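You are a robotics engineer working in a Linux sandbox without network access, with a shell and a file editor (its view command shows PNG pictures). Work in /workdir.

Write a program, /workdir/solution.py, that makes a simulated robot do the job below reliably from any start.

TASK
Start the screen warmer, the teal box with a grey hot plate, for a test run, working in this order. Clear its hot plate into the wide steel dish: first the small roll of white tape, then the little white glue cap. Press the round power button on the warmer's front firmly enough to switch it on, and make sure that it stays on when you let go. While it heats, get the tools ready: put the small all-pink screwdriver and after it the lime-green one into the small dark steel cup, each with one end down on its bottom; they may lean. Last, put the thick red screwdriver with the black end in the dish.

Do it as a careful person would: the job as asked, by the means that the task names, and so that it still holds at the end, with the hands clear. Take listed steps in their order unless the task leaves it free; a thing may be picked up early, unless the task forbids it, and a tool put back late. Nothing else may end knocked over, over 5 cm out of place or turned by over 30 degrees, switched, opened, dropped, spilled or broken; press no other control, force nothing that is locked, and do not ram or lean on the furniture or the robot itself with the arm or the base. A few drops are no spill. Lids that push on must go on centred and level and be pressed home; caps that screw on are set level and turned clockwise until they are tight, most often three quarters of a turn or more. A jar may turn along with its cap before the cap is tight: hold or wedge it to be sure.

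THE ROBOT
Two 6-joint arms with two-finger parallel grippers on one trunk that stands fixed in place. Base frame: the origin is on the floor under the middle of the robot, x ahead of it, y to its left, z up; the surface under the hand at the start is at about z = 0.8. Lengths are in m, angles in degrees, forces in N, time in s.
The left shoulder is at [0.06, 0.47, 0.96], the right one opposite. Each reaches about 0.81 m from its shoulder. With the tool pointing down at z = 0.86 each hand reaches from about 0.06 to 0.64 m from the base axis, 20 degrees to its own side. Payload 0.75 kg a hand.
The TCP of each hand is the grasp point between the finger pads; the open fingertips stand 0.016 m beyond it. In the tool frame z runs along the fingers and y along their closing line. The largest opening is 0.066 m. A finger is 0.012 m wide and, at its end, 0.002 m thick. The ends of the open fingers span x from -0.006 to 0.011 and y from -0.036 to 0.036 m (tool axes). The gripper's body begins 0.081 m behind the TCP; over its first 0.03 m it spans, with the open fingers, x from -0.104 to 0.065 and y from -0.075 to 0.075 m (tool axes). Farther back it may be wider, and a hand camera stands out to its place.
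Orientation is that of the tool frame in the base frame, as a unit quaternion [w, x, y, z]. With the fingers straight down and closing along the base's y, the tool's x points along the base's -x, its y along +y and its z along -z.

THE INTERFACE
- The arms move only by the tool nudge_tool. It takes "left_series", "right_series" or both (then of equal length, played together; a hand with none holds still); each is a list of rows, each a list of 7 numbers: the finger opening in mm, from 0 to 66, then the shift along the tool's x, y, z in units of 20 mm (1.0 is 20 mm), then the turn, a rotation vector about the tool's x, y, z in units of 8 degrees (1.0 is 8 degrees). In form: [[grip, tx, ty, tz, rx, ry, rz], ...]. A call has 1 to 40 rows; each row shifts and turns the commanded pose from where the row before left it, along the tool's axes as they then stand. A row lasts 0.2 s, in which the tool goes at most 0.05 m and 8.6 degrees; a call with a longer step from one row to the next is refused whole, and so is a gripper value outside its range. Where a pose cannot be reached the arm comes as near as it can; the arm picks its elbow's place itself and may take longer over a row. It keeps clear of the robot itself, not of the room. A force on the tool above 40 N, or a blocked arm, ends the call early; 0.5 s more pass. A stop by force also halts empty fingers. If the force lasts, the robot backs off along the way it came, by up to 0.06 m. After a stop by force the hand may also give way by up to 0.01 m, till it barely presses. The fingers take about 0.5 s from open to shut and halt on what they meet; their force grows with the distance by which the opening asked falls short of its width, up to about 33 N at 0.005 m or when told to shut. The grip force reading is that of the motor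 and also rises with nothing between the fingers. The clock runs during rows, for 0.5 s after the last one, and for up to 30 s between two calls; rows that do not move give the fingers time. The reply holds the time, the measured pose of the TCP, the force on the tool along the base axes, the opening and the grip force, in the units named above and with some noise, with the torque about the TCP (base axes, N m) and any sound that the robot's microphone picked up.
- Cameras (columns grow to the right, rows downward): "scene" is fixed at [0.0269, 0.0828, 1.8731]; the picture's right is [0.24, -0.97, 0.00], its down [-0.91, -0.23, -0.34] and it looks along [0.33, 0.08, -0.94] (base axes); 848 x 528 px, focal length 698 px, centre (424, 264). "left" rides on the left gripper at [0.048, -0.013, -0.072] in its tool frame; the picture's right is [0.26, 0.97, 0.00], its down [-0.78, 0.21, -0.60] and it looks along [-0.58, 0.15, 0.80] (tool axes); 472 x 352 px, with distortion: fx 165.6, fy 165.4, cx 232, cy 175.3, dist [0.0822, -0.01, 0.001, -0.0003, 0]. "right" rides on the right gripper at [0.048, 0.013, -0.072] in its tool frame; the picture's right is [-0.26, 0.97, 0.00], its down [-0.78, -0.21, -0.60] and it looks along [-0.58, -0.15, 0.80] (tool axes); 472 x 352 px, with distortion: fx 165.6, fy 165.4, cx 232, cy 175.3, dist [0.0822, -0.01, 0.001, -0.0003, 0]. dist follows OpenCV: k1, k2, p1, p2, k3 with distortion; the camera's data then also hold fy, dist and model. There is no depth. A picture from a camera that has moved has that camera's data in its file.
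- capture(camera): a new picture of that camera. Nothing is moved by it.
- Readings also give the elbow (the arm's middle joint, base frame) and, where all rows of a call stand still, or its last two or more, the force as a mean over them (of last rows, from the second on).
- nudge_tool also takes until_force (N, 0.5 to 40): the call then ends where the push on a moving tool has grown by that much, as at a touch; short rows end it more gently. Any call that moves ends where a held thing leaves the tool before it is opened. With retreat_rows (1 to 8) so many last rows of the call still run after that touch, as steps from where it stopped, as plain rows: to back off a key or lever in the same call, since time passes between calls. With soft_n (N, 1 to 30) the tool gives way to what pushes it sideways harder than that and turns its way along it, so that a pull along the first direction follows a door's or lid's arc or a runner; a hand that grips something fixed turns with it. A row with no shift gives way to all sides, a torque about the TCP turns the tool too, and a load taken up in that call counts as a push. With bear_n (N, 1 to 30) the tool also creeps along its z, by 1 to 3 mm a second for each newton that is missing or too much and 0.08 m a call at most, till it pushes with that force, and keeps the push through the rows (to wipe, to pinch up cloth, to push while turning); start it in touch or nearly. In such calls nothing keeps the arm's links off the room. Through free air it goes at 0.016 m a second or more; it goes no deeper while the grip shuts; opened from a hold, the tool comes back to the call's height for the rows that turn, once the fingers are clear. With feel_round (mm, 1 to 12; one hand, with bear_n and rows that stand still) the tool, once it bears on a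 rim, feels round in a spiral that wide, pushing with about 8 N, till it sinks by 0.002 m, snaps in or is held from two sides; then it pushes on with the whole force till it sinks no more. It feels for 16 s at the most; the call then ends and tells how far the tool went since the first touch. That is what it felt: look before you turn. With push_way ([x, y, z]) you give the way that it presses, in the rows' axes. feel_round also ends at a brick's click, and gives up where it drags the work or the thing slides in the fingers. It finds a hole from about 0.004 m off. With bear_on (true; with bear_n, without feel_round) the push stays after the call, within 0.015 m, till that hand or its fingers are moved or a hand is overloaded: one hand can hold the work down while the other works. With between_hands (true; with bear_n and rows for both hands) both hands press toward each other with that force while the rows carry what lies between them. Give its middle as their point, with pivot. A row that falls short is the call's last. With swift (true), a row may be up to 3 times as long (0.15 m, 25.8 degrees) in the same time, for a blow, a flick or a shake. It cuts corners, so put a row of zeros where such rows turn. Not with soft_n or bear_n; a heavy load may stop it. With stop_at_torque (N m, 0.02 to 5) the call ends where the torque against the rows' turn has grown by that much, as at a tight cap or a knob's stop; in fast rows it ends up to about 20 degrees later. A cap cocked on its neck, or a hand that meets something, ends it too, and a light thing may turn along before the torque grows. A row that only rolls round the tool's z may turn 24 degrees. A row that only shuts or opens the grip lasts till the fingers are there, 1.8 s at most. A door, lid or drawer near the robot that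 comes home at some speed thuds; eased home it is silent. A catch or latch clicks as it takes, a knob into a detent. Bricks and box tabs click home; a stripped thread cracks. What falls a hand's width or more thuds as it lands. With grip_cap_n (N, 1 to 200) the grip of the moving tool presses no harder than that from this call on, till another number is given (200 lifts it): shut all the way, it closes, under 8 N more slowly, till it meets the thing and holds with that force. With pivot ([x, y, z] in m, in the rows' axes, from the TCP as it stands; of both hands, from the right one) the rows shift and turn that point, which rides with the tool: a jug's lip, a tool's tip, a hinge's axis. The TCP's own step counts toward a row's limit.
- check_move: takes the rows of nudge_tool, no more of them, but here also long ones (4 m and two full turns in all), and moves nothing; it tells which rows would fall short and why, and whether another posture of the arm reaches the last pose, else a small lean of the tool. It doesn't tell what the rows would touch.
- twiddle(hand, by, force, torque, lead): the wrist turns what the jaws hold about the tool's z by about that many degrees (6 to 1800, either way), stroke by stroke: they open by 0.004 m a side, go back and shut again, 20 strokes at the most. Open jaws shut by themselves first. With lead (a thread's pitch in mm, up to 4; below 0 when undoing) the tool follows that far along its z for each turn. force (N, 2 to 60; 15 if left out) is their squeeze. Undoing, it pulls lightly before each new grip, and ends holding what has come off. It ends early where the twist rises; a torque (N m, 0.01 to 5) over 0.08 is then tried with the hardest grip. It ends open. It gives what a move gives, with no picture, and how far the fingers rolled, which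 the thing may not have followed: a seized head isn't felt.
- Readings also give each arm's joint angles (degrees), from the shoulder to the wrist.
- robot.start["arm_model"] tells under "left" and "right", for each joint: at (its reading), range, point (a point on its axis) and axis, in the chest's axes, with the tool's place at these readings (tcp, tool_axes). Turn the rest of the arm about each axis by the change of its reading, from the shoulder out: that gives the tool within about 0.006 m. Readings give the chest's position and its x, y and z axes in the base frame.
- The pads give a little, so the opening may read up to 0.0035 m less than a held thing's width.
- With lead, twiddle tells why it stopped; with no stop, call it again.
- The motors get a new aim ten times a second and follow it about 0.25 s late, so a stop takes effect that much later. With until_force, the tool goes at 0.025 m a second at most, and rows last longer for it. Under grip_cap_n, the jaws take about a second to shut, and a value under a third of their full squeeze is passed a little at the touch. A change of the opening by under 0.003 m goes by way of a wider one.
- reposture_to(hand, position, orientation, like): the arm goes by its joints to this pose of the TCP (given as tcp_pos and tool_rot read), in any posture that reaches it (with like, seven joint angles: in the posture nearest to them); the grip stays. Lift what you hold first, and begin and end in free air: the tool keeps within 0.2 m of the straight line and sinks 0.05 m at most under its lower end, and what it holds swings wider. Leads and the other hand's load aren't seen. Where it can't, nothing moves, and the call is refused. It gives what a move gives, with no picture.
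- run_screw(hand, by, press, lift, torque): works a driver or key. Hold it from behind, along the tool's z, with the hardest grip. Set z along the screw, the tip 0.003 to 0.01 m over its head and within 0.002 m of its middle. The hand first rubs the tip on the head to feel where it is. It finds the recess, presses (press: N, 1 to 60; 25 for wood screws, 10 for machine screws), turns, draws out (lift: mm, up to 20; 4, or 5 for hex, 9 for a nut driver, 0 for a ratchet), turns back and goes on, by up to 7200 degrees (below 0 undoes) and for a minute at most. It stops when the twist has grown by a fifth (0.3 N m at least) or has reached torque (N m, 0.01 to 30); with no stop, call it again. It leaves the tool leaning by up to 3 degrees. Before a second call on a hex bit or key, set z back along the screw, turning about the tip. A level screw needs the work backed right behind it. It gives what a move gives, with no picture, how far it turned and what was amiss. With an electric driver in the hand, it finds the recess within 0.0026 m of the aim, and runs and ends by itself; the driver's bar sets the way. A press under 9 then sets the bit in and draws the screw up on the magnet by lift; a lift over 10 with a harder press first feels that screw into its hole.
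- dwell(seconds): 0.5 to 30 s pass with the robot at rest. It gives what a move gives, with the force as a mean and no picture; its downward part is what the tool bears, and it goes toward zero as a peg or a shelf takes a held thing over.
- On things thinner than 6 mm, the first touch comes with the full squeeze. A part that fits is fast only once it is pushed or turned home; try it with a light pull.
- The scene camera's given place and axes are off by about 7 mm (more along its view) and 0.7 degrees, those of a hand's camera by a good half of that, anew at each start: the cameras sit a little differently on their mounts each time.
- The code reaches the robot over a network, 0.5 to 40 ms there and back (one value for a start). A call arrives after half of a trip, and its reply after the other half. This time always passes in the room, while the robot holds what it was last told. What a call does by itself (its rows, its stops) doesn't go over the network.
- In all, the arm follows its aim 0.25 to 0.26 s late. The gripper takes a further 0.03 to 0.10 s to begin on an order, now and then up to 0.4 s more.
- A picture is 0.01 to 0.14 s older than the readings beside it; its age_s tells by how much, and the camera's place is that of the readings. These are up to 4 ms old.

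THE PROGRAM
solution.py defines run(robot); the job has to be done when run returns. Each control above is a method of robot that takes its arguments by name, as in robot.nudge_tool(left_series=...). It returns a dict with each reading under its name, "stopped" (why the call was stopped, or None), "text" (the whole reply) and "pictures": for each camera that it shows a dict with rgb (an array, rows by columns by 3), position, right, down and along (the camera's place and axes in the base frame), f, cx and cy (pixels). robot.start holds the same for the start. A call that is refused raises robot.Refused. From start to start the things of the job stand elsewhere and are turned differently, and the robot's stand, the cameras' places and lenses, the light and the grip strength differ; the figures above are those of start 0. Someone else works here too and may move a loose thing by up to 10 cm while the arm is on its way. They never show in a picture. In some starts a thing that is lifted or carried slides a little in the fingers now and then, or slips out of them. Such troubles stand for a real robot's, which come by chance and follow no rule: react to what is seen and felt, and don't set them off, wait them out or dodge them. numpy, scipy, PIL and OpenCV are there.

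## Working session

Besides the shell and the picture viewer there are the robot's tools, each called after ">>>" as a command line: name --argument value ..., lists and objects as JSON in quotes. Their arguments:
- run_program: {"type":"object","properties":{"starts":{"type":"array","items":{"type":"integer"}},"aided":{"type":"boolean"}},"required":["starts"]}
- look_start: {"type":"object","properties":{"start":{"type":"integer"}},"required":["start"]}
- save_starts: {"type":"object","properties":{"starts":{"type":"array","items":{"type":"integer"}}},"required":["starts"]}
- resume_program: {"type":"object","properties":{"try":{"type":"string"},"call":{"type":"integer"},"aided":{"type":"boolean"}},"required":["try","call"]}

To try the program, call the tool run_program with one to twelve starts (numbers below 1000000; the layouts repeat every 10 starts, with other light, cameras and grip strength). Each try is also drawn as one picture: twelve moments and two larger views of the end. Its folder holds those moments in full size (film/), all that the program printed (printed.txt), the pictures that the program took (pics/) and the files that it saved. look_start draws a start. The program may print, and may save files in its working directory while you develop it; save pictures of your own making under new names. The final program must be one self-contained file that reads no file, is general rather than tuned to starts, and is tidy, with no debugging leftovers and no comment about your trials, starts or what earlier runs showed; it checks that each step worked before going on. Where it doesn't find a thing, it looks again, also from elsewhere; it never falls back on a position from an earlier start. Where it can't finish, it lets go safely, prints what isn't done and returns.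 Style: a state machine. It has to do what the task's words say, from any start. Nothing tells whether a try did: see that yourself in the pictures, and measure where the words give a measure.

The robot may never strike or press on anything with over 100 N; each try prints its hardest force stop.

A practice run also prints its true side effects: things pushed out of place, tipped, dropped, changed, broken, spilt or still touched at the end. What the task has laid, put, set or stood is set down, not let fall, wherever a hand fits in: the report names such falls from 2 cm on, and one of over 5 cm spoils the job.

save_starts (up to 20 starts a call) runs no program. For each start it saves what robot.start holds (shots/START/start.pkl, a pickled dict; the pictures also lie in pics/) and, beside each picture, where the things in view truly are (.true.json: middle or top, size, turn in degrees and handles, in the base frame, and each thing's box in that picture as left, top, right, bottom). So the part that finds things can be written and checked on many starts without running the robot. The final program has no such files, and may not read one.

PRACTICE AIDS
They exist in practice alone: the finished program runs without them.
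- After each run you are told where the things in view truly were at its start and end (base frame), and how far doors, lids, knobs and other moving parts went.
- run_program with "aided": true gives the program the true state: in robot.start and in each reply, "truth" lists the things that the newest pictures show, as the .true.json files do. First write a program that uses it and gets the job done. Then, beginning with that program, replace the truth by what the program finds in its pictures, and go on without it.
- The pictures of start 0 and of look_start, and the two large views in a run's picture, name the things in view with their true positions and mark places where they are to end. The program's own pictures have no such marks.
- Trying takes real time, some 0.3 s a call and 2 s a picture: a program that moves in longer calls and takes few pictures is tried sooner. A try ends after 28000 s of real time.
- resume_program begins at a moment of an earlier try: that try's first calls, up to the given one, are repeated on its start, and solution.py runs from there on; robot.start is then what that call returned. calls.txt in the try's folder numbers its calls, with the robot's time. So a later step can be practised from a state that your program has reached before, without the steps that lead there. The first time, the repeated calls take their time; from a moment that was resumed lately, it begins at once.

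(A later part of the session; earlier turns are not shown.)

```bash
cd /workdir && cat dev/src/07*
```

```text
# -------------------------------------------------------------------------- perception

# The share of a shape's least merit that will do where the thing is bound to be.
LEEWAY = 0.63
# How far round its last place a thing is first looked for.
NEARBY = 0.13


@functools.lru_cache(maxsize=64)
def cue_image(view, cue, blur):
    """A view's edges, as doubled angles with a length up to 1, or its likeness to a colour."""
    if blur:
        image = cv2.GaussianBlur(cue_image(view, cue, 0), None, blur)
        return image * np.float32(np.hypot(1, blur / 2)) if cue == "edge" else image
    image = cv2.GaussianBlur(view.rgb.astype(np.float32) / 255, None, 0.6)
    if cue == "edge":
        image = np.sqrt(image + 0.02)
        dx, dy = (cv2.Sobel(image, -1, *order, scale=1 / 8) for order in ((1, 0), (0, 1)))
        xx, yy, xy = (np.mean(p, axis=2) * view.clear for p in (dx * dx, dy * dy, dx * dy))
        scale = 0.6 * (xx + yy) + cv2.GaussianBlur(xx + yy, None, 2) + 0.004**2
        return cv2.GaussianBlur(np.dstack([yy - xx, -2 * xy]) / scale[..., None], None, 0.5)
    grey = cv2.cvtColor(image, cv2.COLOR_RGB2GRAY)
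    if cue == "around":
        return cv2.resize(ndimage.percentile_filter(grey[1::3, 1::3], 78, 11), grey.shape[::-1])
    if cue == "gleam":
        excess = grey / (cue_image(view, "around", 0) + 0.01) - 1
        return cue_image(view, "white", 0) * np.clip(excess / 0.1, 0, 1)
    hsv = cv2.split(cv2.cvtColor(image, cv2.COLOR_RGB2HSV))
    hsv = (np.where(hsv[0] > 270, hsv[0] - 360, hsv[0]), *hsv[1:])
    likeness = view.clear
    for values, (low, high), softness in zip(hsv, COLOURS[cue], (10, 0.15, 0.1)):
        inside = np.minimum(values - low, high - values) / softness
        likeness = likeness * np.clip(inside + 0.5, 0, 1)
    return likeness


def evidence(shape, poses, view, blur):
    """For each pose: the agreement of edges and of colours, and the share of each in view."""
    camera = np.einsum("ni,nij->nj", view.position - poses[:, :3, 3], poses[:, :3, :3])
    if shape.round:
        spin = rotation(heading_of(camera)[:, None] * UP)
        poses = make_pose(poses[:, :3, 3], poses[:, :3, :3] @ spin)
        camera = np.einsum("ni,nij->nj", camera, spin)
    blur = blur / np.median(view.pixel_size(poses[:, :3, 3]))
    blur = 0 if blur < 0.7 else min(2 ** round(np.log2(blur)), 8)
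    sums = np.zeros((3, 2, len(poses)))
    for cue, marks in shape.marks.items():
        points, values, *normals = marks.transpose(1, 0, 2)
        facing = np.maximum(*(camera @ n.T - np.sum(n * points, axis=1) for n in normals)) > 0
        if cue == "gleam":
            facing &= poses[:, 2, :3] @ normals[0].T > 0.5
        pixels = view.project(carry(poses, points))
        seen = facing * lookup(view.clear, pixels)
        found = lookup(cue_image(view, cue, blur), pixels)
        if cue == "gleam":
            # Nothing can outshine a glare, so there the outline has to do.
            seen *= lookup(cue_image(view, "around", 0), pixels) < 0.9
        if cue == "edge":
            run = view.project(carry(poses, points + 0.5 * MM * values)) - pixels
            x, y = run[..., 0], run[..., 1]
            found = (found[..., 0] * (x * x - y * y) + found[..., 1] * 2 * x * y)
            found, weight = found / (x * x + y * y + 1e-9), np.ones(len(points))
        else:
            found, weight = found * values[:, 0], np.maximum(values[:, 0], 0)
        sums[:, int(cue != "edge")] += np.sum(found * seen, 1), seen @ weight, facing @ weight
    return sums[:2] / np.maximum(sums[2], 1)


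def weigh(shape, poses, views, blur=0.0):
    """The evidence of all views together; nearer views count for more."""
    total = np.zeros((2, 2, len(poses)))
    for view in views:
        pixels = view.project(poses[:, :3, 3])
        margin = shape.size / view.pixel_size(poses[:, :3, 3])
        size = np.array(view.clear.shape[::-1]) / 2
        shown = np.flatnonzero(np.max(np.abs(pixels - size) - size, axis=1) < margin.clip(0, 200))
        for first in range(0, len(shown), 500):
            some = shown[first : first + 500]
            weight = MM / np.maximum(view.pixel_size(poses[some, :3, 3]), 0.7 * MM)
            total[..., some] += evidence(shape, poses[some], view, blur) * weight
    return total


def merit(shape, poses, views, blur=0.0):
    """The mean agreement, toned down where little of the thing is seen.

    In sharp pictures a colour counts only as far as the outline bears it out.
    """
    agreement, seen = weigh(shape, poses, views, blur)
    seen += min(0.05 + 0.1 * len(views), 0.4)
    outline = agreement[0] / seen[0]
    if len(shape.marks) == 1:
        return outline
    return np.minimum(agreement.sum(axis=0) / seen.sum(axis=0), 1.0 if blur else 2 * outline)


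def refine(shape, pose, views, freedom, stiffness=0.004):
    """The pose near this one that fits the views best.

    Each row of the freedom is a change of pose of about the size that is to be expected.
    """
    shares, spread = np.zeros(len(freedom)), 1.0
    for blur in (min(2.5 * MM, shape.radius / 4), 1.0 * MM, 0.0):
        def score(trials):
            poses = nudged(pose, trials @ freedom)
            return merit(shape, poses, views, blur) - stiffness * np.sum(trials**2, axis=1)

        shares, best = maximise(score, shares, spread, rounds=5, count=64)
        spread *= 0.45
    return nudged(pose, shares @ freedom), best


def resting(shape, places, heading, lean):
    """Poses in which the shape's lower end is at these places and just touches down."""
    axes = axis_axes(heading, lean)
    middle = places + axes[..., 2] * np.sign(axes[..., 2:, 2].round(6)) * shape.length / 2
    middle[..., 2] = places[..., 2] + shape.depth_below(lean)
    return make_pose(middle, axes)


def showing_colour(shape, poses, views):
    """Those of the poses at which some view shows the shape's main colour."""
    if shape.colour is None:
        return poses
    points = carry(poses, shape.probe[None])[:, 0]
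    likeness = [view.sample(cue_image(view, shape.colour, 1), points) for view in views]
    return poses[np.max(likeness, axis=0) > 0.3]


def most_coloured(shape, points, views, count):
    """Indices of so many sets of points at which the views show most of the shape's colour."""
    likeness = sum(view.sample(cue_image(view, shape.colour, 1), points) for view in views)
    return np.argsort(-likeness.mean(axis=1))[:count]


def best_of(matches):
    return max(matches, key=lambda match: match[1])


def best_match(shape, seeds, views, freedom, tries=4):
    """Refines the most promising seeds; gives the best pose and its merit."""
    if not len(seeds):
        return None, 0.0
    blur = 1.2 * MM if shape is CAP else max(2.5 * MM, shape.radius / 25)
    merits = merit(shape, seeds, views, blur)
    matches = []
    for _ in range(tries):
        seed = seeds[np.argmax(merits)]
        matches.append(refine(shape, seed, views, freedom(shape, seed)))
        apart = np.linalg.norm(seeds[:, :3, 3] - seed[:3, 3], axis=1) / shape.size
        turned = np.linalg.norm(seeds[:, :3, 2] - seed[:3, 2], axis=1)
        merits[apart + turned < 0.6] = -1
    return best_of(matches)


def match_load(shape, tool, held, view):
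    """The pose of a held thing in the tool frame, where it has plainly slid or swivelled.

    One view says little about the pose, so the old one stands unless it is clearly worse.
    """
    freedom = np.zeros((5, 6))
    freedom[:3, :3] = tool[:3, :3].T * [[3 * MM], [MM], [2 * MM]]
    freedom[3:, 3:] = tool[:3, 1:3].T * [[3 * DEG], [DEG]]
    old, old_merit = refine(shape, tool @ held, [view], freedom / 2)
    most_slide, most_swivel = (0.3 * shape.length, 80 * DEG) if shape.slender else (12 * MM, 0)
    slide, swivel = grid(span(most_slide, 4 * MM), span(most_swivel, 8 * DEG))
    swivel = rotation(swivel[:, None] * (0, 1, 0))
    seeds = tool @ make_pose(TIP - swivel @ TIP, swivel) @ held
    seeds = shifted(seeds, slide[:, None] * seeds[:, :3, 2])
    new, new_merit = best_match(shape, seeds, [view], lambda *_: freedom, tries=3)
    # A pose that hides behind the fingers fits easily; it has to explain more as well.
    shown = evidence(shape, np.array([old, new]), view, 0)[0].sum(axis=0)
    dbg('load', shape.name, round(old_merit, 2), round(new_merit, 2), shown, difference(np.linalg.inv(tool) @ new, held) / ([MM] * 3 + [DEG] * 3), view.index)
    _STASH.append((shape.name, tool @ held, -2, [view.index]))
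    if new_merit > max(old_merit + 0.12, 0.42) and shown[1] > 1.2 * shown[0]:
        dbg('SLID')
        return np.linalg.inv(tool) @ new
    return held


class Bench:
    """Where the things were last seen, and what room they leave."""

    LOW, HIGH = np.array([0.15, -0.85]), np.array([0.85, 0.95])

    def __init__(self):
        self.table = NOMINAL_TABLE_Z
        self.poses = {}
        self.doubted = set()
        self.first_view = None

    def knows(self, shape):
        return shape in self.poses and shape not in self.doubted

    def middle(self, shape):
        return self.poses[shape][:3, 3]

    def close_to(self, shape, pose):
        return np.linalg.norm(pose[:3, 3] - self.middle(shape)) < 0.3 * shape.length

    def local(self, shape, points):
        return (points - self.middle(shape)) @ self.poses[shape][:3, :3]

    def over(self, holder, points):
        """Tells which points are above the warmer or within a vessel's rim."""
        if holder not in self.poses:
            return np.zeros(points.shape[:-1], bool)
        flat = self.local(holder, points)[..., :2]
        if holder is WARMER:
            return np.all(np.abs(flat) < WARMER.PLATE[:2], axis=-1)
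        return np.linalg.norm(flat, axis=-1) < holder.radius

    def holders(self):
        return [holder for holder in (WARMER, DISH, CUP) if holder in self.poses]

    def holder_at(self, place):
        """The warmer or vessel that a thing at this place rests in, or None for the table."""
        return next((holder for holder in self.holders() if self.over(holder, place)), None)

    def ground(self, points):
        """The height of what a thing would rest on at these places."""
        height = np.full(points.shape[:-1], self.table)
        for holder in self.holders():
            height[self.over(holder, points)] = self.middle(holder)[2] + holder.floor
        return height

    def distance(self, points, shapes):
        """For each set of points, its least distance from these shapes, up to 0.1 m."""
        nearest = np.full(points.shape[:-2], 0.1)
        for shape in shapes:
            size = np.hypot(shape.radius, shape.length / 2)
            offset = points - self.middle(shape)
            near = np.einsum("...i,...i", offset, offset) < (size + 0.05) ** 2
            distance = np.full(near.shape, 0.1)
            distance[near] = shape.distance(self.local(shape, points[near]))
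            nearest = np.minimum(nearest, distance.min(axis=-1))
        return nearest

    def seeds(self, shape, holder, upright, centre, reach):
        """Batches of poses in which the shape might rest there, near the centre if given."""
        step = 10 * MM if shape is WARMER else 2 * MM if shape is CAP else 4 * MM
        low, high = self.LOW, self.HIGH
        if centre is not None:
            low, high = centre[:2] - reach, centre[:2] + reach
        places = Sheet(low, high, self.table, step).points()
        if isinstance(shape, Solid):
            places[:, 2] = self.ground(places)
            places = places[self.over(holder, places) if holder else places[:, 2] == self.table]
        headings, leans = [0.0], [0.0]
        if shape is WARMER:
            headings = np.arange(90, 270, 6) * DEG
        elif not upright:
            headings = np.arange(0, 360, 10 if shape.slender else 24) * DEG
            leans = [90 * DEG if shape.slender else shape.lying]
            if shape.slender and isinstance(holder, Vessel):
                leans = holder.leans
        for heading, lean in itertools.product(headings, leans):
            yield resting(shape, places, heading, lean)

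    @staticmethod
    def freedom(shape, pose, view=None):
        """The ways in which a resting thing may differ from the pose that stands for it.

        Given a single view, they are only those that it shows well.
        """
        shifts, turns = np.diag([3 * MM, 3 * MM, 2.5 * MM]), []
        if view is not None:
            shifts = 3 * MM * np.linalg.svd([view.position - pose[:3, 3]])[2][1:]
        leaning = lean_of(pose) > 5 * DEG
        if leaning or shape is WARMER:
            turns.append((4 if shape is WARMER or shape.slender else 12) * DEG * UP)
        if leaning and view is None:
            turns.append(4 * DEG * unit(np.cross(UP, pose[:3, 2])))
        return block_diag(shifts, np.reshape(turns, (-1, 3)))

    def into(self, vessel, thing, view):
        """The view with the vessel's near wall masked, and the colours of what else is in it."""
        clear = view.without(vessel.near_wall(self.poses[vessel], view.position))
        for other in set(self.contents(vessel)) - {thing}:
            for tint in other.tints:
                clear.clear[cue_image(view, tint, 2) > 0.4] = 0
        return clear

    def unhidden(self, shape, holder, views):
        """The views with those bodies masked that would hide the shape where it rests."""
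        if isinstance(shape, Vessel):
            others = [thing for thing in self.contents(shape) if thing.slender]
        elif isinstance(holder, Vessel):
            return [self.into(holder, shape, view) for view in views]
        elif holder or shape is WARMER:
            return views
        else:
            others = self.holders()
        bodies = [carry(self.poses[other], other.hull) for other in others]
        return [view.without(bodies) for view in views]

    def newly_there(self, poses, views):
        """Drops the poses at which the scene camera sees no change since the start."""
        points = poses[:, :3, 3]
        for view in views:
            if view.camera == "scene":
                change = cv2.blur(cv2.absdiff(view.rgb, self.first_view.rgb), (3, 3)).max(axis=2)
                seen = view.sample(view.clear * self.first_view.clear, points) > 0.9
                return poses[~seen | (view.sample(change, points) > 20)]
        return poses

    def match_on(self, shape, holder, views, centre=None, reach=0.0):
        """The best pose of the shape on this ground, and its merit.

        A small thing on its side fits more by chance, and has to fit better for that.
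        """
        clear, matches = self.unhidden(shape, holder, views), []
        small = shape in (TAPE, CAP)
        for upright in (True, False) if small else (not shape.slender,):
            batches = self.seeds(shape, holder, upright, centre, reach)
            seeds = np.concatenate([showing_colour(shape, batch, clear) for batch in batches])
            if small and holder is None:
                seeds = self.newly_there(seeds, views)
            if isinstance(holder, Vessel):
                room = holder.room_inside(self.local(holder, carry(seeds, shape.spine)))
                seeds = seeds[room.min(axis=1) > 0]
            pose, quality = best_match(shape, seeds, clear, self.freedom)
            matches.append((pose, quality - 0.1 * (small and not upright)))
        dbg_match(shape, holder, matches, views)
        return best_of(matches)

    def match_propped(self, shape, views, centre):
        """The best pose of a long thing that may lean on or lie across anything, and its merit.

        With so much freedom it fits more by chance, and has to fit better for that.
        """
        places = Sheet(centre[:2] - NEARBY, centre[:2] + NEARBY, self.table, 4 * MM).points()
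        places = np.concatenate([places + height * MM * UP for height in range(8, 80, 4)])
        places = places[most_coloured(shape, places[:, None], views, 400)]
        axes = axis_axes(*grid(np.arange(0, 360, 12) * DEG, np.arange(30, 151, 12) * DEG))
        seeds = make_pose(places[:, None], axes).reshape(-1, 4, 4)
        seeds = seeds[most_coloured(shape, carry(seeds, shape.spine), views, 4000)]
        pose, quality = best_match(shape, seeds, views, self.freedom)
        dbg('propped', shape.name, round(quality, 2), pose[:3, 3], pose[:3, 2])
        return pose, quality - 0.1

    def match_in_place(self, shape, views):
        """The best pose of the shape close to where it was last seen, and its merit."""
        pose = self.poses[shape]
        freedom = self.freedom(shape, pose, views[0] if len(views) == 1 else None)
        views = self.unhidden(shape, self.holder_at(pose[:3, 3]), views)
        return refine(shape, pose, views, freedom)

    def match(self, shape, views, centre=None, reach=NEARBY, elsewhere=True):
        """A pose of the shape that fits the views, or else the best there is, and its merit.

        A loose thing is looked for on the same ground as the centre, and only then elsewhere.
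        The place where it was last seen is favoured, unless that is in doubt.
        """
        expected, others = None, []
        if isinstance(shape, Solid):
            expected = None if centre is None else self.holder_at(centre)
            others = [h for h in (None, *self.holders()) if elsewhere and h is not expected]
        matches = [self.match_on(shape, expected, views, centre, reach)]
        if self.knows(shape):
            matches.append(self.match_in_place(shape, views))
            dbg('in place', shape.name, round(matches[1][1], 2), (matches[1][0] - self.poses[shape])[:3, 3] / MM)
            matches = [
                (pose, quality + 0.05 * self.close_to(shape, pose))
                for pose, quality in matches if pose is not None
            ]
        if centre is None or best_of(matches)[1] < shape.least_merit:
            matches += [self.match_on(shape, holder, views, centre, reach) for holder in others]
        return best_of(matches)

    def contents(self, holder):
        things = [shape for shape in self.poses if isinstance(shape, Solid)]
        return [thing for thing in things if self.holder_at(self.middle(thing)) is holder]

    def settle(self, thing):
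        """Brings a thing to rest on the ground, whose height is better known than its own."""
        pose, place = self.poses[thing], self.middle(thing).copy()
        lean = thing.lying if thing.slender or lean_of(pose) > 45 * DEG else 0.0
        place[2] = self.ground(place[None])[0] + thing.depth_below(lean)
        if pose[2, 3] < place[2] + 6 * MM and not isinstance(self.holder_at(place), Vessel):
            self.poses[thing] = make_pose(place, axis_axes(heading_of(pose[:3, 2]), lean))

    def note(self, shape, pose, quality, leeway=1.0):
        """Takes the pose over if it is good enough, and else doubts the old one.

        A vessel takes its contents along.
        """
        if quality < leeway * shape.least_merit:
            self.doubted.add(shape)
            return False
        self.doubted.discard(shape)
        for thing in self.contents(shape):
            shift = (pose[:3, 3] - self.middle(shape)) * (1, 1, 0)
            self.poses[thing] = shifted(self.poses[thing], shift)
        self.poses[shape] = pose
        return True

    def update(self, shape, views, centre=None, reach=NEARBY):
        """Notes where the shape is if the views show it well enough; tells whether they do."""
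        return self.note(shape, *self.match(shape, views, centre, reach))

    def seen_in(self, thing, vessel, views, leeway=1.0):
        """Notes how the thing lies in the vessel; tells whether it is seen to rest there."""
        match = self.match(thing, views, self.middle(vessel), vessel.radius, elsewhere=False)
        return self.note(thing, *match, leeway) and self.rests_in(thing, vessel)

    def follow(self, shape, view):
        """Brings the shape's place up to date; tells whether the view shows it still there.

        The cap gets some leeway, as a single view shows little of it on a glaring plate.
        """
        pose, quality = self.match_in_place(shape, [view])
        dbg('follow', shape.name, round(quality, 2), (pose - self.poses[shape])[:3, 3] / MM, view.index)
        _STASH.append((shape.name, pose, quality, [view.index]))
        return self.note(shape, pose, quality, LEEWAY if shape is CAP else 1.0)

    def gone(self, shape, view):
        """Tells whether the view has the shape's place in plain sight, without the shape."""
        pose = self.poses[shape]
        clear = self.unhidden(shape, self.holder_at(pose[:3, 3]), [view])[0]
        if evidence(shape, pose[None], clear, 0)[1, 0, 0] < 0.6:
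            return False
        quality = self.match_in_place(shape, [view])[1]
        dbg('gone?', shape.name, round(quality, 2), view.index)
        return quality < 0.85 * shape.least_merit

    def rests_in(self, thing, vessel):
        """Tells whether the thing is within the vessel, with its lowest part on the bottom."""
        skin = self.local(vessel, carry(self.poses[thing], thing.skin))
        lowest = skin[np.argmin(skin[:, 2])]
        return np.hypot(*lowest[:2]) < vessel.radius and lowest[2] < vessel.floor + 10 * MM

    def match_button(self, views):
        """The button's pose on the warmer's front, and its merit."""
        warmer = self.poses[WARMER]
        places = np.column_stack(grid(
            WARMER.BODY[0] + Button.STANDOFF, span(0.1, 2 * MM), span(0.026, 2 * MM)
        ))
        seeds = warmer @ make_pose(places, axis_axes(0.0, 90 * DEG))
        freedom = np.hstack([seeds[0, :3, :3].T, np.zeros((3, 3))]) * [[2 * MM], [2 * MM], [MM]]
        return best_match(BUTTON, seeds, views, lambda *_: freedom)


def display_lit(button, view):
    """Tells whether bright digits show in the display that lies beside the button."""
    points = carry(button, Button.DISPLAY)
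    seen = view.sample(view.clear, points) > 0.9
    if seen.mean() < 0.6:
        raise Setback("the warmer's display is hidden")
    brightness = view.sample(view.rgb, points)[seen].max(axis=1).astype(float)
    dbg('display', np.percentile(brightness, [10, 50, 90, 95]), view.index)
    dark, bright = np.percentile(brightness, (10, 90))
    return bright > dark + 70
```

```bash
cd /workdir && cat dev/src/10*; cat dev/src/09*
```

```text
# ----------------------------------------------------------------------------- the job

Errand = collections.namedtuple("Errand", "words thing vessel")
ERRANDS = (
    Errand("put the tape roll in the dish", TAPE, DISH),
    Errand("put the glue cap in the dish", CAP, DISH),
    Errand("switch the warmer on", BUTTON, None),
    Errand("put the pink screwdriver in the cup", PINK, CUP),
    Errand("put the lime-green screwdriver in the cup", GREEN, CUP),
    Errand("put the red screwdriver in the dish", RED, DISH),
)
SWITCHING = ERRANDS[2]
MOST_SETBACKS = 10


class State(enum.Enum):
    SURVEY = enum.auto()
    NEXT = enum.auto()
    FIND = enum.auto()
    PICK = enum.auto()
    CARRY = enum.auto()
    PUT = enum.auto()
    CHECK = enum.auto()
    PRESS = enum.auto()
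    REVIEW = enum.auto()
    RECOVER = enum.auto()
    PUT_BACK = enum.auto()
    FINISH = enum.auto()
    DONE = enum.auto()


class Job:
    """The state machine. Each state is a method of the same name that gives the next one."""

    def __init__(self, robot):
        self.rig = Rig(robot)
        self.scout = Scout(self.rig)
        self.bench = self.scout.bench
        self.surveyed = False
        self.done = set()
        self.errand = ERRANDS[0]
        self.setbacks = collections.Counter()
        self.tried = collections.Counter()
        self.transfer = None
        self.slipped_from = {}

    @property
    def arm(self):
        return self.scout.arm

    def undone(self):
        return [errand for errand in ERRANDS if errand not in self.done]

    def run(self):
        state = State.SURVEY
        while state is not State.DONE and self.setbacks[self.errand] < MOST_SETBACKS + 5:
            dbg('=====', state.name, self.errand.thing.name)
            try:
                state = getattr(self, state.name.lower())()
            except (Setback, self.rig.robot.Refused) as trouble:
                print(f"Setback while trying to {self.errand.words}: {trouble}")
                dbg('SETBACK', trouble)
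                self.setbacks[self.errand] += 1
                state = State.RECOVER
        undone = "; ".join(errand.words for errand in self.undone())
        print(f"Not done: {undone}." if undone else "The job is done.")

    def survey(self):
        self.scout.survey()
        self.surveyed = True
        return State.NEXT

    def next(self):
        """Takes up the first errand that is not done."""
        self.errand = (self.undone() or [self.errand])[0]
        if self.setbacks[self.errand] >= MOST_SETBACKS:
            return State.FINISH
        if not self.surveyed:
            return State.SURVEY
        if not self.undone():
            return State.REVIEW
        self.scout.refresh()
        return State.PRESS if self.errand is SWITCHING else State.FIND

    def find(self):
        """Locates the thing, its vessel, and what may be in the hand's way.

        A thing that has dropped into its vessel is taken up again, to be set down properly.
        """
        _, thing, vessel = self.errand
        self.scout.require(WARMER, DISH, vessel, *{CAP} - {thing})
        self.scout.find(thing)
        self.bench.settle(thing)
        fall = self.slipped_from.pop(thing, 0.0) - self.bench.middle(thing)[2]
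        return State.CHECK if self.bench.rests_in(thing, vessel) and fall < 0.03 else State.PICK

    def plan(self):
        """The easiest transfer that either arm can make; a way not yet tried is preferred."""
        _, thing, vessel = self.errand
        transfers = {
            (thing, planner, flip): Transfer(planner, thing, vessel, flip)
            for planner in self.scout.planners.values() if planner.reaches(thing)
            for flip in (0, 1)
        }
        costs = {way: transfer.plan() for way, transfer in transfers.items()}
        dbg('plans', np.round(list(costs.values()), 2))
        ways = [way for way, cost in costs.items() if cost < MOST_COST]
        if not ways:
            self.bench.doubted.add(thing)
            raise Setback(f"no hand can take the {thing.name} to the {vessel.name}")
        way = min(ways, key=lambda way: costs[way] + 0.2 * self.tried[way] ** 2)
        self.tried[way] += 1
        return transfers[way]

    def pick(self):
        """Closes in on the thing under the hand camera's eye, grips it and lifts it."""
        thing = self.errand.thing
        transfer = self.transfer = self.plan()
        dbg('grasp', transfer.grasp / (MM, DEG, DEG), 'place', transfer.placement / (MM, MM, DEG, DEG, DEG))
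        arm = transfer.planner.arm
        self.scout.travel(arm, backed(transfer.grasp_pose(), HOVER))
        arm.set_grip(transfer.opening(GRASP_GAP))
        for distance in (HOVER, 0.4 * HOVER):
            arm.steer(backed(transfer.grasp_pose(), distance), tries=1)
            if not self.bench.follow(thing, self.scout.look()):
                raise Setback(f"the {thing.name} is no longer where it was")
        grasp = transfer.grasp_pose()
        if arm.steer(backed(grasp, 0.2 * HOVER), 0.025) > 5 * MM or arm.touch_down(grasp) > 7 * MM:
            raise Setback(f"the fingers met something above the {thing.name}")
        arm.set_grip(0.0, grip_cap_n=25 if thing.slender else 15)
        dbg('gripped', arm.opening, transfer.opening(0), arm.reading('grip_force'))
        if not 0.55 * transfer.opening(0) < arm.opening < transfer.opening(4 * MM):
            self.bench.doubted.add(thing)
            raise Setback(f"the fingers missed the {thing.name}")
        held = transfer.held(arm.pose[None], transfer.grasp[None])[0]
        held[1, 3] = 0
        arm.load = Load(thing, held, arm.pose)
        del self.bench.poses[thing]
        self.scout.lift()
        return State.CARRY

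    def carry(self):
        self.scout.check_load()
        self.scout.confirm(self.errand.vessel)
        return State.PUT

    def put(self):
        """Lowers the load onto the vessel's bottom and lets go of it there."""
        arm, transfer, (_, thing, vessel) = self.arm, self.transfer, self.errand
        for _ in range(3):
            cost = transfer.replan(arm.load.pose)
            dbg('replan', round(cost, 2), transfer.placement / (MM, MM, DEG, DEG, DEG))
            if cost > MOST_COST:
                raise Setback(f"there is no room for the {thing.name} in the {vessel.name}")
            self.scout.travel(arm, transfer.stops(arm.load.pose)[3])
            slid = self.scout.check_load()
            if slid < 8 * MM and transfer.placing_cost(arm.load.pose) < cost + 0.5:
                break
        if self.bench.gone(vessel, self.scout.look()):
            raise Setback(f"the {vessel.name} is no longer where it was")
        bottom, low, high, mouth, _, away = transfer.stops(arm.load.pose)
        for stop in (mouth, high, low):
            if arm.steer(stop, 0.03) > 7 * MM:
                raise Setback(f"the {thing.name} met something on its way down")
        arm.touch_down(bottom)
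        self.release(away[:3, 3] - bottom[:3, 3])
        return State.CHECK

    def release(self, way_out):
        """Lets go of the load, gently lest a finger flick its neighbour, and draws back."""
        arm, load = self.arm, self.arm.load
        self.bench.poses[load.shape] = arm.pose @ load.pose
        self.bench.doubted.add(load.shape)
        _STASH.append((load.shape.name, arm.pose @ load.pose, -1, []))
        arm.load = None
        for gap in (RELEASE_GAP / 2, RELEASE_GAP):
            arm.set_grip(self.transfer.opening(gap))
        arm.shift(way_out, 0.03)

    def verify(self, vessel, expected):
        """Looks into the vessel; of these errands, those whose things rest in it are done."""
        self.done -= set(expected)
        seen = self.scout.take_stock(vessel, [errand.thing for errand in expected])
        self.done |= {errand for errand in expected if errand.thing in seen}

    def check(self):
        """Makes sure that the thing is in its vessel, and that the earlier ones still are."""
        vessel = self.errand.vessel
        expected = [e for e in ERRANDS if e.vessel is vessel and e in {self.errand, *self.done}]
        self.verify(vessel, expected)
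        for errand in expected:
            if errand not in self.done:
                raise Setback(f"the {errand.thing.name} is not seen resting in the {vessel.name}")
        return State.NEXT

    def push(self, button):
        """Presses the button in short steps until it clicks, and then right home."""
        arm, inward = self.arm, -button[:3, 2]
        touch, cost = self.scout.planners[arm].press(button)
        if cost > MOST_COST:
            raise Setback("no finger can get at the power button")
        self.scout.travel(arm, shifted(touch, -0.03 * inward))
        arm.set_grip(0.0, grip_cap_n=10)
        for distance in (0.016, 0.006):
            arm.steer(shifted(touch, -distance * inward), 0.03)
        for _ in range(8):
            error = difference(touch, arm.pose)[:3]
            arm.shift((error - inward * (error @ inward)) / 2 + 1.5 * MM * inward)
            dbg('push', difference(arm.pose, touch)[:3] / MM, arm.reading('force'))
            if "click" in str(self.rig.readings.get("heard")):
                break
        arm.shift(3.5 * MM * inward)
        dbg('push home', difference(arm.pose, touch)[:3] / MM, arm.reading('force'))
        arm.shift(-0.035 * inward)

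    def press(self):
        """Switches the warmer on, unless its display shows that it is on already."""
        self.done.discard(SWITCHING)
        self.scout.require(WARMER)
        button, view = self.scout.find_button()
        if not display_lit(button, view):
            viewpoint = self.arm.pose
            self.push(button)
            self.scout.travel(self.arm, viewpoint)
            self.arm.set_grip(FULL_OPENING)
            self.rig.pause(2)
            if not display_lit(button, self.scout.look()):
                raise Setback("the warmer did not stay on")
        self.done.add(SWITCHING)
        return State.NEXT

    def review(self):
        """Makes sure that what was done before the last errand still holds."""
        self.verify(CUP, [errand for errand in ERRANDS if errand.vessel is CUP])
        self.press()
        if self.undone():
            raise Setback("an earlier step no longer holds")
        return State.FINISH

    def recover(self):
        """Takes stock of what the hand holds, and gets it clear."""
        arm = self.arm
        self.rig.pause(1)
        if arm.load and not arm.holds():
            self.bench.poses[arm.load.shape] = pose = arm.pose @ arm.load.pose
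            self.slipped_from[arm.load.shape] = pose[2, 3]
            pose[2, 3] = self.bench.ground(pose[None, :3, 3])[0] + arm.load.shape.radius
            self.bench.doubted.add(arm.load.shape)
            arm.load = None
        if not arm.load:
            arm.set_grip(max(arm.grip, arm.opening + RELEASE_GAP * (arm.grip == 0)))
            arm.shift(0.015 * unit(UP - arm.pose[:3, 2]))
            self.scout.lift()
            return State.NEXT
        arm.load.setbacks += 1
        self.scout.lift()
        retry = arm.load.setbacks == 1 and self.setbacks[self.errand] < MOST_SETBACKS
        return State.CARRY if retry and self.bench.knows(self.errand.vessel) else State.PUT_BACK

    def put_back(self):
        """Sets the load down where it was taken from."""
        arm = self.arm
        self.scout.travel(arm, shifted(arm.load.taken_at, 0.04 * UP))
        arm.touch_down(shifted(arm.load.taken_at, MM * UP))
        self.release(0.04 * unit(UP - arm.pose[:3, 2]))
        return State.NEXT

    def finish(self):
        self.scout.park()
        return State.DONE


def run(robot):
    Job(robot).run()
# ---------------------------------------------------------------------------- scouting

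# Stations, as in Arm.station. The tour shows the bench with the wrist in many postures.
PARKING = (65, 0.24, 0.28, 0, 0)
TOUR = (
    (25, 0.30, 0.28, 0, 0),
    (15, 0.38, 0.24, -50, 10),
    (-10, 0.30, 0.32, 45, -10),
    (-25, 0.42, 0.23, -90, 0),
    (-30, 0.40, 0.23, -150, 0),
    (-40, 0.36, 0.25, 60, 15),
    (-45, 0.52, 0.22, 0, 25),
    (-55, 0.42, 0.23, -45, -15),
)
# Pairs of directions, in degrees from the robot's own, from which a place is looked at.
SIGHTS = ((-50, 50), (-100, 5), (-5, 100))
TEXTURED_AREA = np.array([[0.2, -0.8], [1.1, 1.0]])


class Scout:
    """Leads the hands about the bench and keeps track of the things with the cameras."""

    def __init__(self, rig):
        self.rig = rig
        self.bench = Bench()
        self.planners = {arm: Planner(arm, self.bench) for arm in rig.arms.values()}
        self.arm = rig.arms["right"]

    def move(self, arm, goal):
        far = np.linalg.norm(difference(goal, arm.pose)[:2]) > 0.2
        arm.swing(self.planners[arm].route(goal, high=far and not arm.load))
        dbg('moved', arm.side, goal[:3, 3], difference(goal, arm.pose) / ([MM] * 3 + [DEG] * 3))

    def park(self, but=None):
        """Takes the arms out of the scene camera's sight and out of each other's way."""
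        for arm in sorted(self.planners, key=lambda arm: arm is not self.arm):
            station = arm.station(*PARKING)
            if arm is not but and np.linalg.norm(difference(station, arm.pose)[:3]) > 0.05:
                self.move(arm, station)

    def travel(self, arm, goal):
        """Makes this arm the working one, and takes its hand to the goal."""
        self.park(but=arm)
        self.arm = arm
        self.move(arm, goal)

    def lift(self):
        """Raises the working hand off what is under and beside it."""
        way = self.planners[self.arm].way_up(0.035)
        dbg('lift', way / MM)
        self.arm.rise(way)

    def look(self, camera=None):
        """A view, by default from the working hand, with the load masked as well."""
        view, load = self.rig.look(camera or self.arm.side), self.arm.load
        if load:
            view.hide(carry(self.arm.pose @ load.pose, load.shape.hull), margin=4)
        return view

    def overview(self):
        self.park()
        return self.look("scene")

    def tour(self):
        views = []
        for arm in reversed(self.planners):
            for station in TOUR:
                self.travel(arm, arm.station(*station))
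                views.append(self.look())
        return views

    def survey(self):
        """Calibrates the robot and notes where the things are."""
        bench = self.bench
        for arm in self.planners:
            arm.fold()
        bench.first_view = self.overview()
        views = [bench.first_view, *self.tour()]
        self.rig.calibration.fit(views, TEXTURED_AREA)
        bench.table = self.rig.calibration.table - 2 * MM
        holders = [WARMER, DISH, CUP]
        for shape in holders + [PINK, GREEN, RED]:
            pose, _ = bench.match(shape, views[:1])
            if pose is None or not bench.update(shape, views, pose[:3, 3], 0.3 * shape.length):
                bench.update(shape, views)
        bottoms = [bench.middle(s)[2] - s.length / 2 for s in holders if s in bench.poses]
        bench.table = np.median(bottoms + [bench.table])
        dbg('table', bench.table, self.rig.calibration.table)
        if WARMER in bench.poses:
            views = self.scan_plate()
            for shape in (TAPE, CAP):
                bench.note(shape, *bench.match_on(shape, WARMER, views))

    def go_and_look(self, target, distance, slant, turn=0.0, toward=None):
        """A view of the target, aslant, and toward a given direction or from the arm's side."""
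        options = []
        for arm in sorted(self.planners, key=lambda arm: arm is not self.arm):
            heading = heading_of(target - arm.chain.shoulder if toward is None else toward)
            sight = tool_axes(heading + turn, slant)[:, 2]
            options.append((*self.planners[arm].viewpoint(target, distance, sight), arm))
            if arm.load or options[-1][1] < 0.8:
                break
        pose, cost, arm = min(options, key=lambda option: option[1])
        dbg('viewpoint', arm.side, round(cost, 2), pose[:3, 3], pose[:3, 2])
        if cost > MOST_COST:
            raise Setback("no hand can get near enough to look")
        self.travel(arm, pose)
        if not arm.load and arm.grip < FULL_OPENING:
            arm.set_grip(FULL_OPENING)
        return self.look()

    def inspect(self, target, shape, turns):
        """Close views from several sides of a place where the shape may be."""
        return [self.go_and_look(target, 0.13 + shape.size, 33 * DEG, t * DEG) for t in turns]

    def scan_plate(self):
        """Close views of the hot plate's four quarters; its glare differs in each."""
        quarters = WARMER.PLATE * [(0.5, -0.5, 1), (0.5, 0.5, 1), (-0.5, 0.5, 1), (-0.5, -0.5, 1)]
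        places, turns = carry(self.bench.poses[WARMER], quarters), (-50, -20, 20, 50)
        return [self.go_and_look(p, 0.16, 30 * DEG, t * DEG) for p, t in zip(places, turns)]

    def leads(self, shape):
        """Poses at which the shape may be, from ever wider searches."""
        bench = self.bench
        yield bench.poses.get(shape)
        if shape in (TAPE, CAP) and WARMER in bench.poses:
            yield bench.match_on(shape, WARMER, self.scan_plate())[0]
        centre = bench.middle(shape) if shape in bench.poses else None
        views = [self.overview()]
        for wider in (False, True):
            views += self.tour() if wider else []
            pose, quality = bench.match(shape, views, None if wider else centre, reach=0.3)
            if quality > 0.7 * shape.least_merit:
                yield pose

    def find(self, shape):
        """Locates the shape, looking farther afield if need be; gives the close views of it."""
        sights = itertools.cycle(SIGHTS)
        for pose in self.leads(shape):
            views = []
            while pose is not None and len(views) < 4:
                place = pose[:3, 3]
                views += self.inspect(place, shape, next(sights))
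                seen = [*views, self.look("scene")]
                matches = [self.bench.match(shape, seen, place)]
                if shape.slender:
                    matches.append(self.bench.match_propped(shape, seen, place))
                pose, quality = best_of(matches)
                if quality >= shape.least_merit and np.linalg.norm(pose[:3, 3] - place) < 0.025:
                    break
            if views and self.bench.note(shape, pose, quality):
                return views
        raise Setback(f"the {shape.name} is not to be seen")

    def take_stock(self, vessel, things):
        """Those of the things that are seen to rest in the vessel, from one side or another.

        They were set down there, so in the end a poorer match will do for one partly hidden.
        """
        bench, views, missing = self.bench, self.find(vessel), list(things)
        for turns, leeway in zip(((), *SIGHTS[1:]), (1.0, 1.0, LEEWAY)):
            views += self.inspect(bench.middle(vessel), vessel, turns) if missing else []
            missing = [t for t in missing if not bench.seen_in(t, vessel, views, leeway)]
            dbg('CHECK missing', [t.name for t in missing])
        return set(things) - set(missing)

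    def require(self, *shapes):
        """Finds those of the shapes whose places are unknown or in doubt."""
        for shape in shapes:
            if not self.bench.knows(shape):
                self.find(shape)

    def confirm(self, vessel):
        """Makes sure from close by where a vessel stands, and how its contents lie."""
        bench, moved = self.bench, False
        for _ in range(3):
            place = bench.middle(vessel)
            view = self.go_and_look(place, 0.13 + vessel.radius, 30 * DEG)
            views = [view, self.look("scene")]
            if bench.follow(vessel, view):
                for thing in bench.contents(vessel) if moved else ():
                    bench.seen_in(thing, vessel, views)
                return
            moved = bench.update(vessel, views, place)
            if not moved:
                break
        bench.doubted.add(vessel)
        raise Setback(f"the {vessel.name} is no longer where it was")

    def refresh(self):
        """Looks from above for things that have left their places."""
        bench, view = self.bench, self.look("scene")
        stowed = bench.contents(DISH) + bench.contents(CUP)
        for shape in (WARMER, DISH, CUP, PINK, GREEN, RED):
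            if shape in bench.poses and shape not in stowed and bench.gone(shape, view):
                bench.update(shape, [view], bench.middle(shape))

    def find_button(self):
        """The button's pose, and a view of the warmer's front."""
        warmer = self.bench.poses[WARMER]
        front = carry(warmer, WARMER.BODY[:1, None] * np.eye(3)[:1])[0]
        views = [self.go_and_look(front, 0.16, 55 * DEG, toward=-warmer[:3, 0])]
        button, _ = self.bench.match_button(views)
        between = carry(button, Button.DISPLAY.mean(axis=0, keepdims=True) / 2)[0]
        views.append(self.go_and_look(between, 0.12, 55 * DEG, toward=-warmer[:3, 0]))
        button, quality = self.bench.match_button(views)
        dbg('button', quality, button[:3, 3], [v.index for v in views])
        _STASH.append((BUTTON.name, button, quality, [v.index for v in views]))
        if quality < BUTTON.least_merit:
            raise Setback("the power button is not to be seen")
        return button, views[-1]

    def check_load(self):
        """Makes sure that the hand still has its load; gives how far that has slid in it."""
        arm, load = self.arm, self.arm.load
        if not arm.holds():
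            raise Setback(f"the {load.shape.name} slipped out of the fingers")
        if load.shape is CAP:
            return 0.0  # The fingers hide too much of it to tell.
        before = carry(load.pose, load.shape.hull)
        load.pose = match_load(load.shape, arm.pose, load.pose, self.rig.look(arm.side))
        return np.linalg.norm(carry(load.pose, load.shape.hull) - before, axis=1).max()
```

```bash
cd /workdir; ls runs/027_start388; cat runs/027_start388/printed.txt; cat dev/replay.py
```

```text
calls.txt
film
film.png
pics
printed.txt
solution.py
Setback while trying to put the glue cap in the dish: the glue cap is no longer where it was
Setback while trying to put the glue cap in the dish: the glue cap is no longer where it was
Setback while trying to put the glue cap in the dish: the glue cap is no longer where it was
Setback while trying to switch the warmer on: the warmer did not stay on
The job is done.
exec(open('/workdir/dev/lib.py').read())
exec(open('/workdir/dev/pt.py').read())
SH={s.name:s for s in (WARMER,DISH,CUP,TAPE,CAP,PINK,GREEN,RED)}
def bench_at(d,vs,last_view):
    B=Bench(); B.first_view=vs[0]; B.table=0.8
    for name,pose,q,idx in d['stash']:
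        if idx and max(idx)>last_view: break
        if name in SH and pose is not None and (q>=SH[name].least_merit or q==-1): B.poses[SH[name]]=pose
    return B
def report(T):
    P=T.planner; tools,depth=T.grasp_poses(T.grasp[None]); held=T.held(tools,T.grasp[None]); st=T.place_stops(T.placement[None],held)[0]
    def o(p): return f'tilt {180-lean_of(p)/DEG:.0f} zhead {heading_of(p[:3,2])/DEG:.0f} xhead {heading_of(-p[:3,0])/DEG:.0f} yslope {np.arcsin(p[2,1])/DEG:.0f} m {P.chain.margin(P.chain.inverse(p))/DEG:.0f} bend {P.chain.bend(P.chain.inverse(p))/DEG:.0f}'
    print('   grasp s',round((T.grasp[0]+T.thing.length/2)*1e3),'ang',round(T.grasp[1]/DEG),'depth',(depth*1e3).round(1),o(tools[0]),'room',(P.room(tools,T.opening(GRASP_GAP),T.thing)*1e3).round())
    print('   place',(T.placement*[1e3,1e3,57.3,57.3,57.3]).round(),o(st[0]),'room',(P.room(st,T.opening(RELEASE_GAP),T.thing)*1e3).round(),'m',round((P.chain.margin(P.chain.inverse(st))/DEG).min()),end='')
    pl=T.placed(T.placement[None])[0,0]; sk=carry(pl,T.thing.skin)
    print('   wall',round(T.bench.distance(sk,[T.vessel])*1e3),'others',round(T.bench.distance(sk,P.others(T.thing,T.vessel))*1e3),'placing',T.placing_cost(held[0]).round(2))
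    return pl
```

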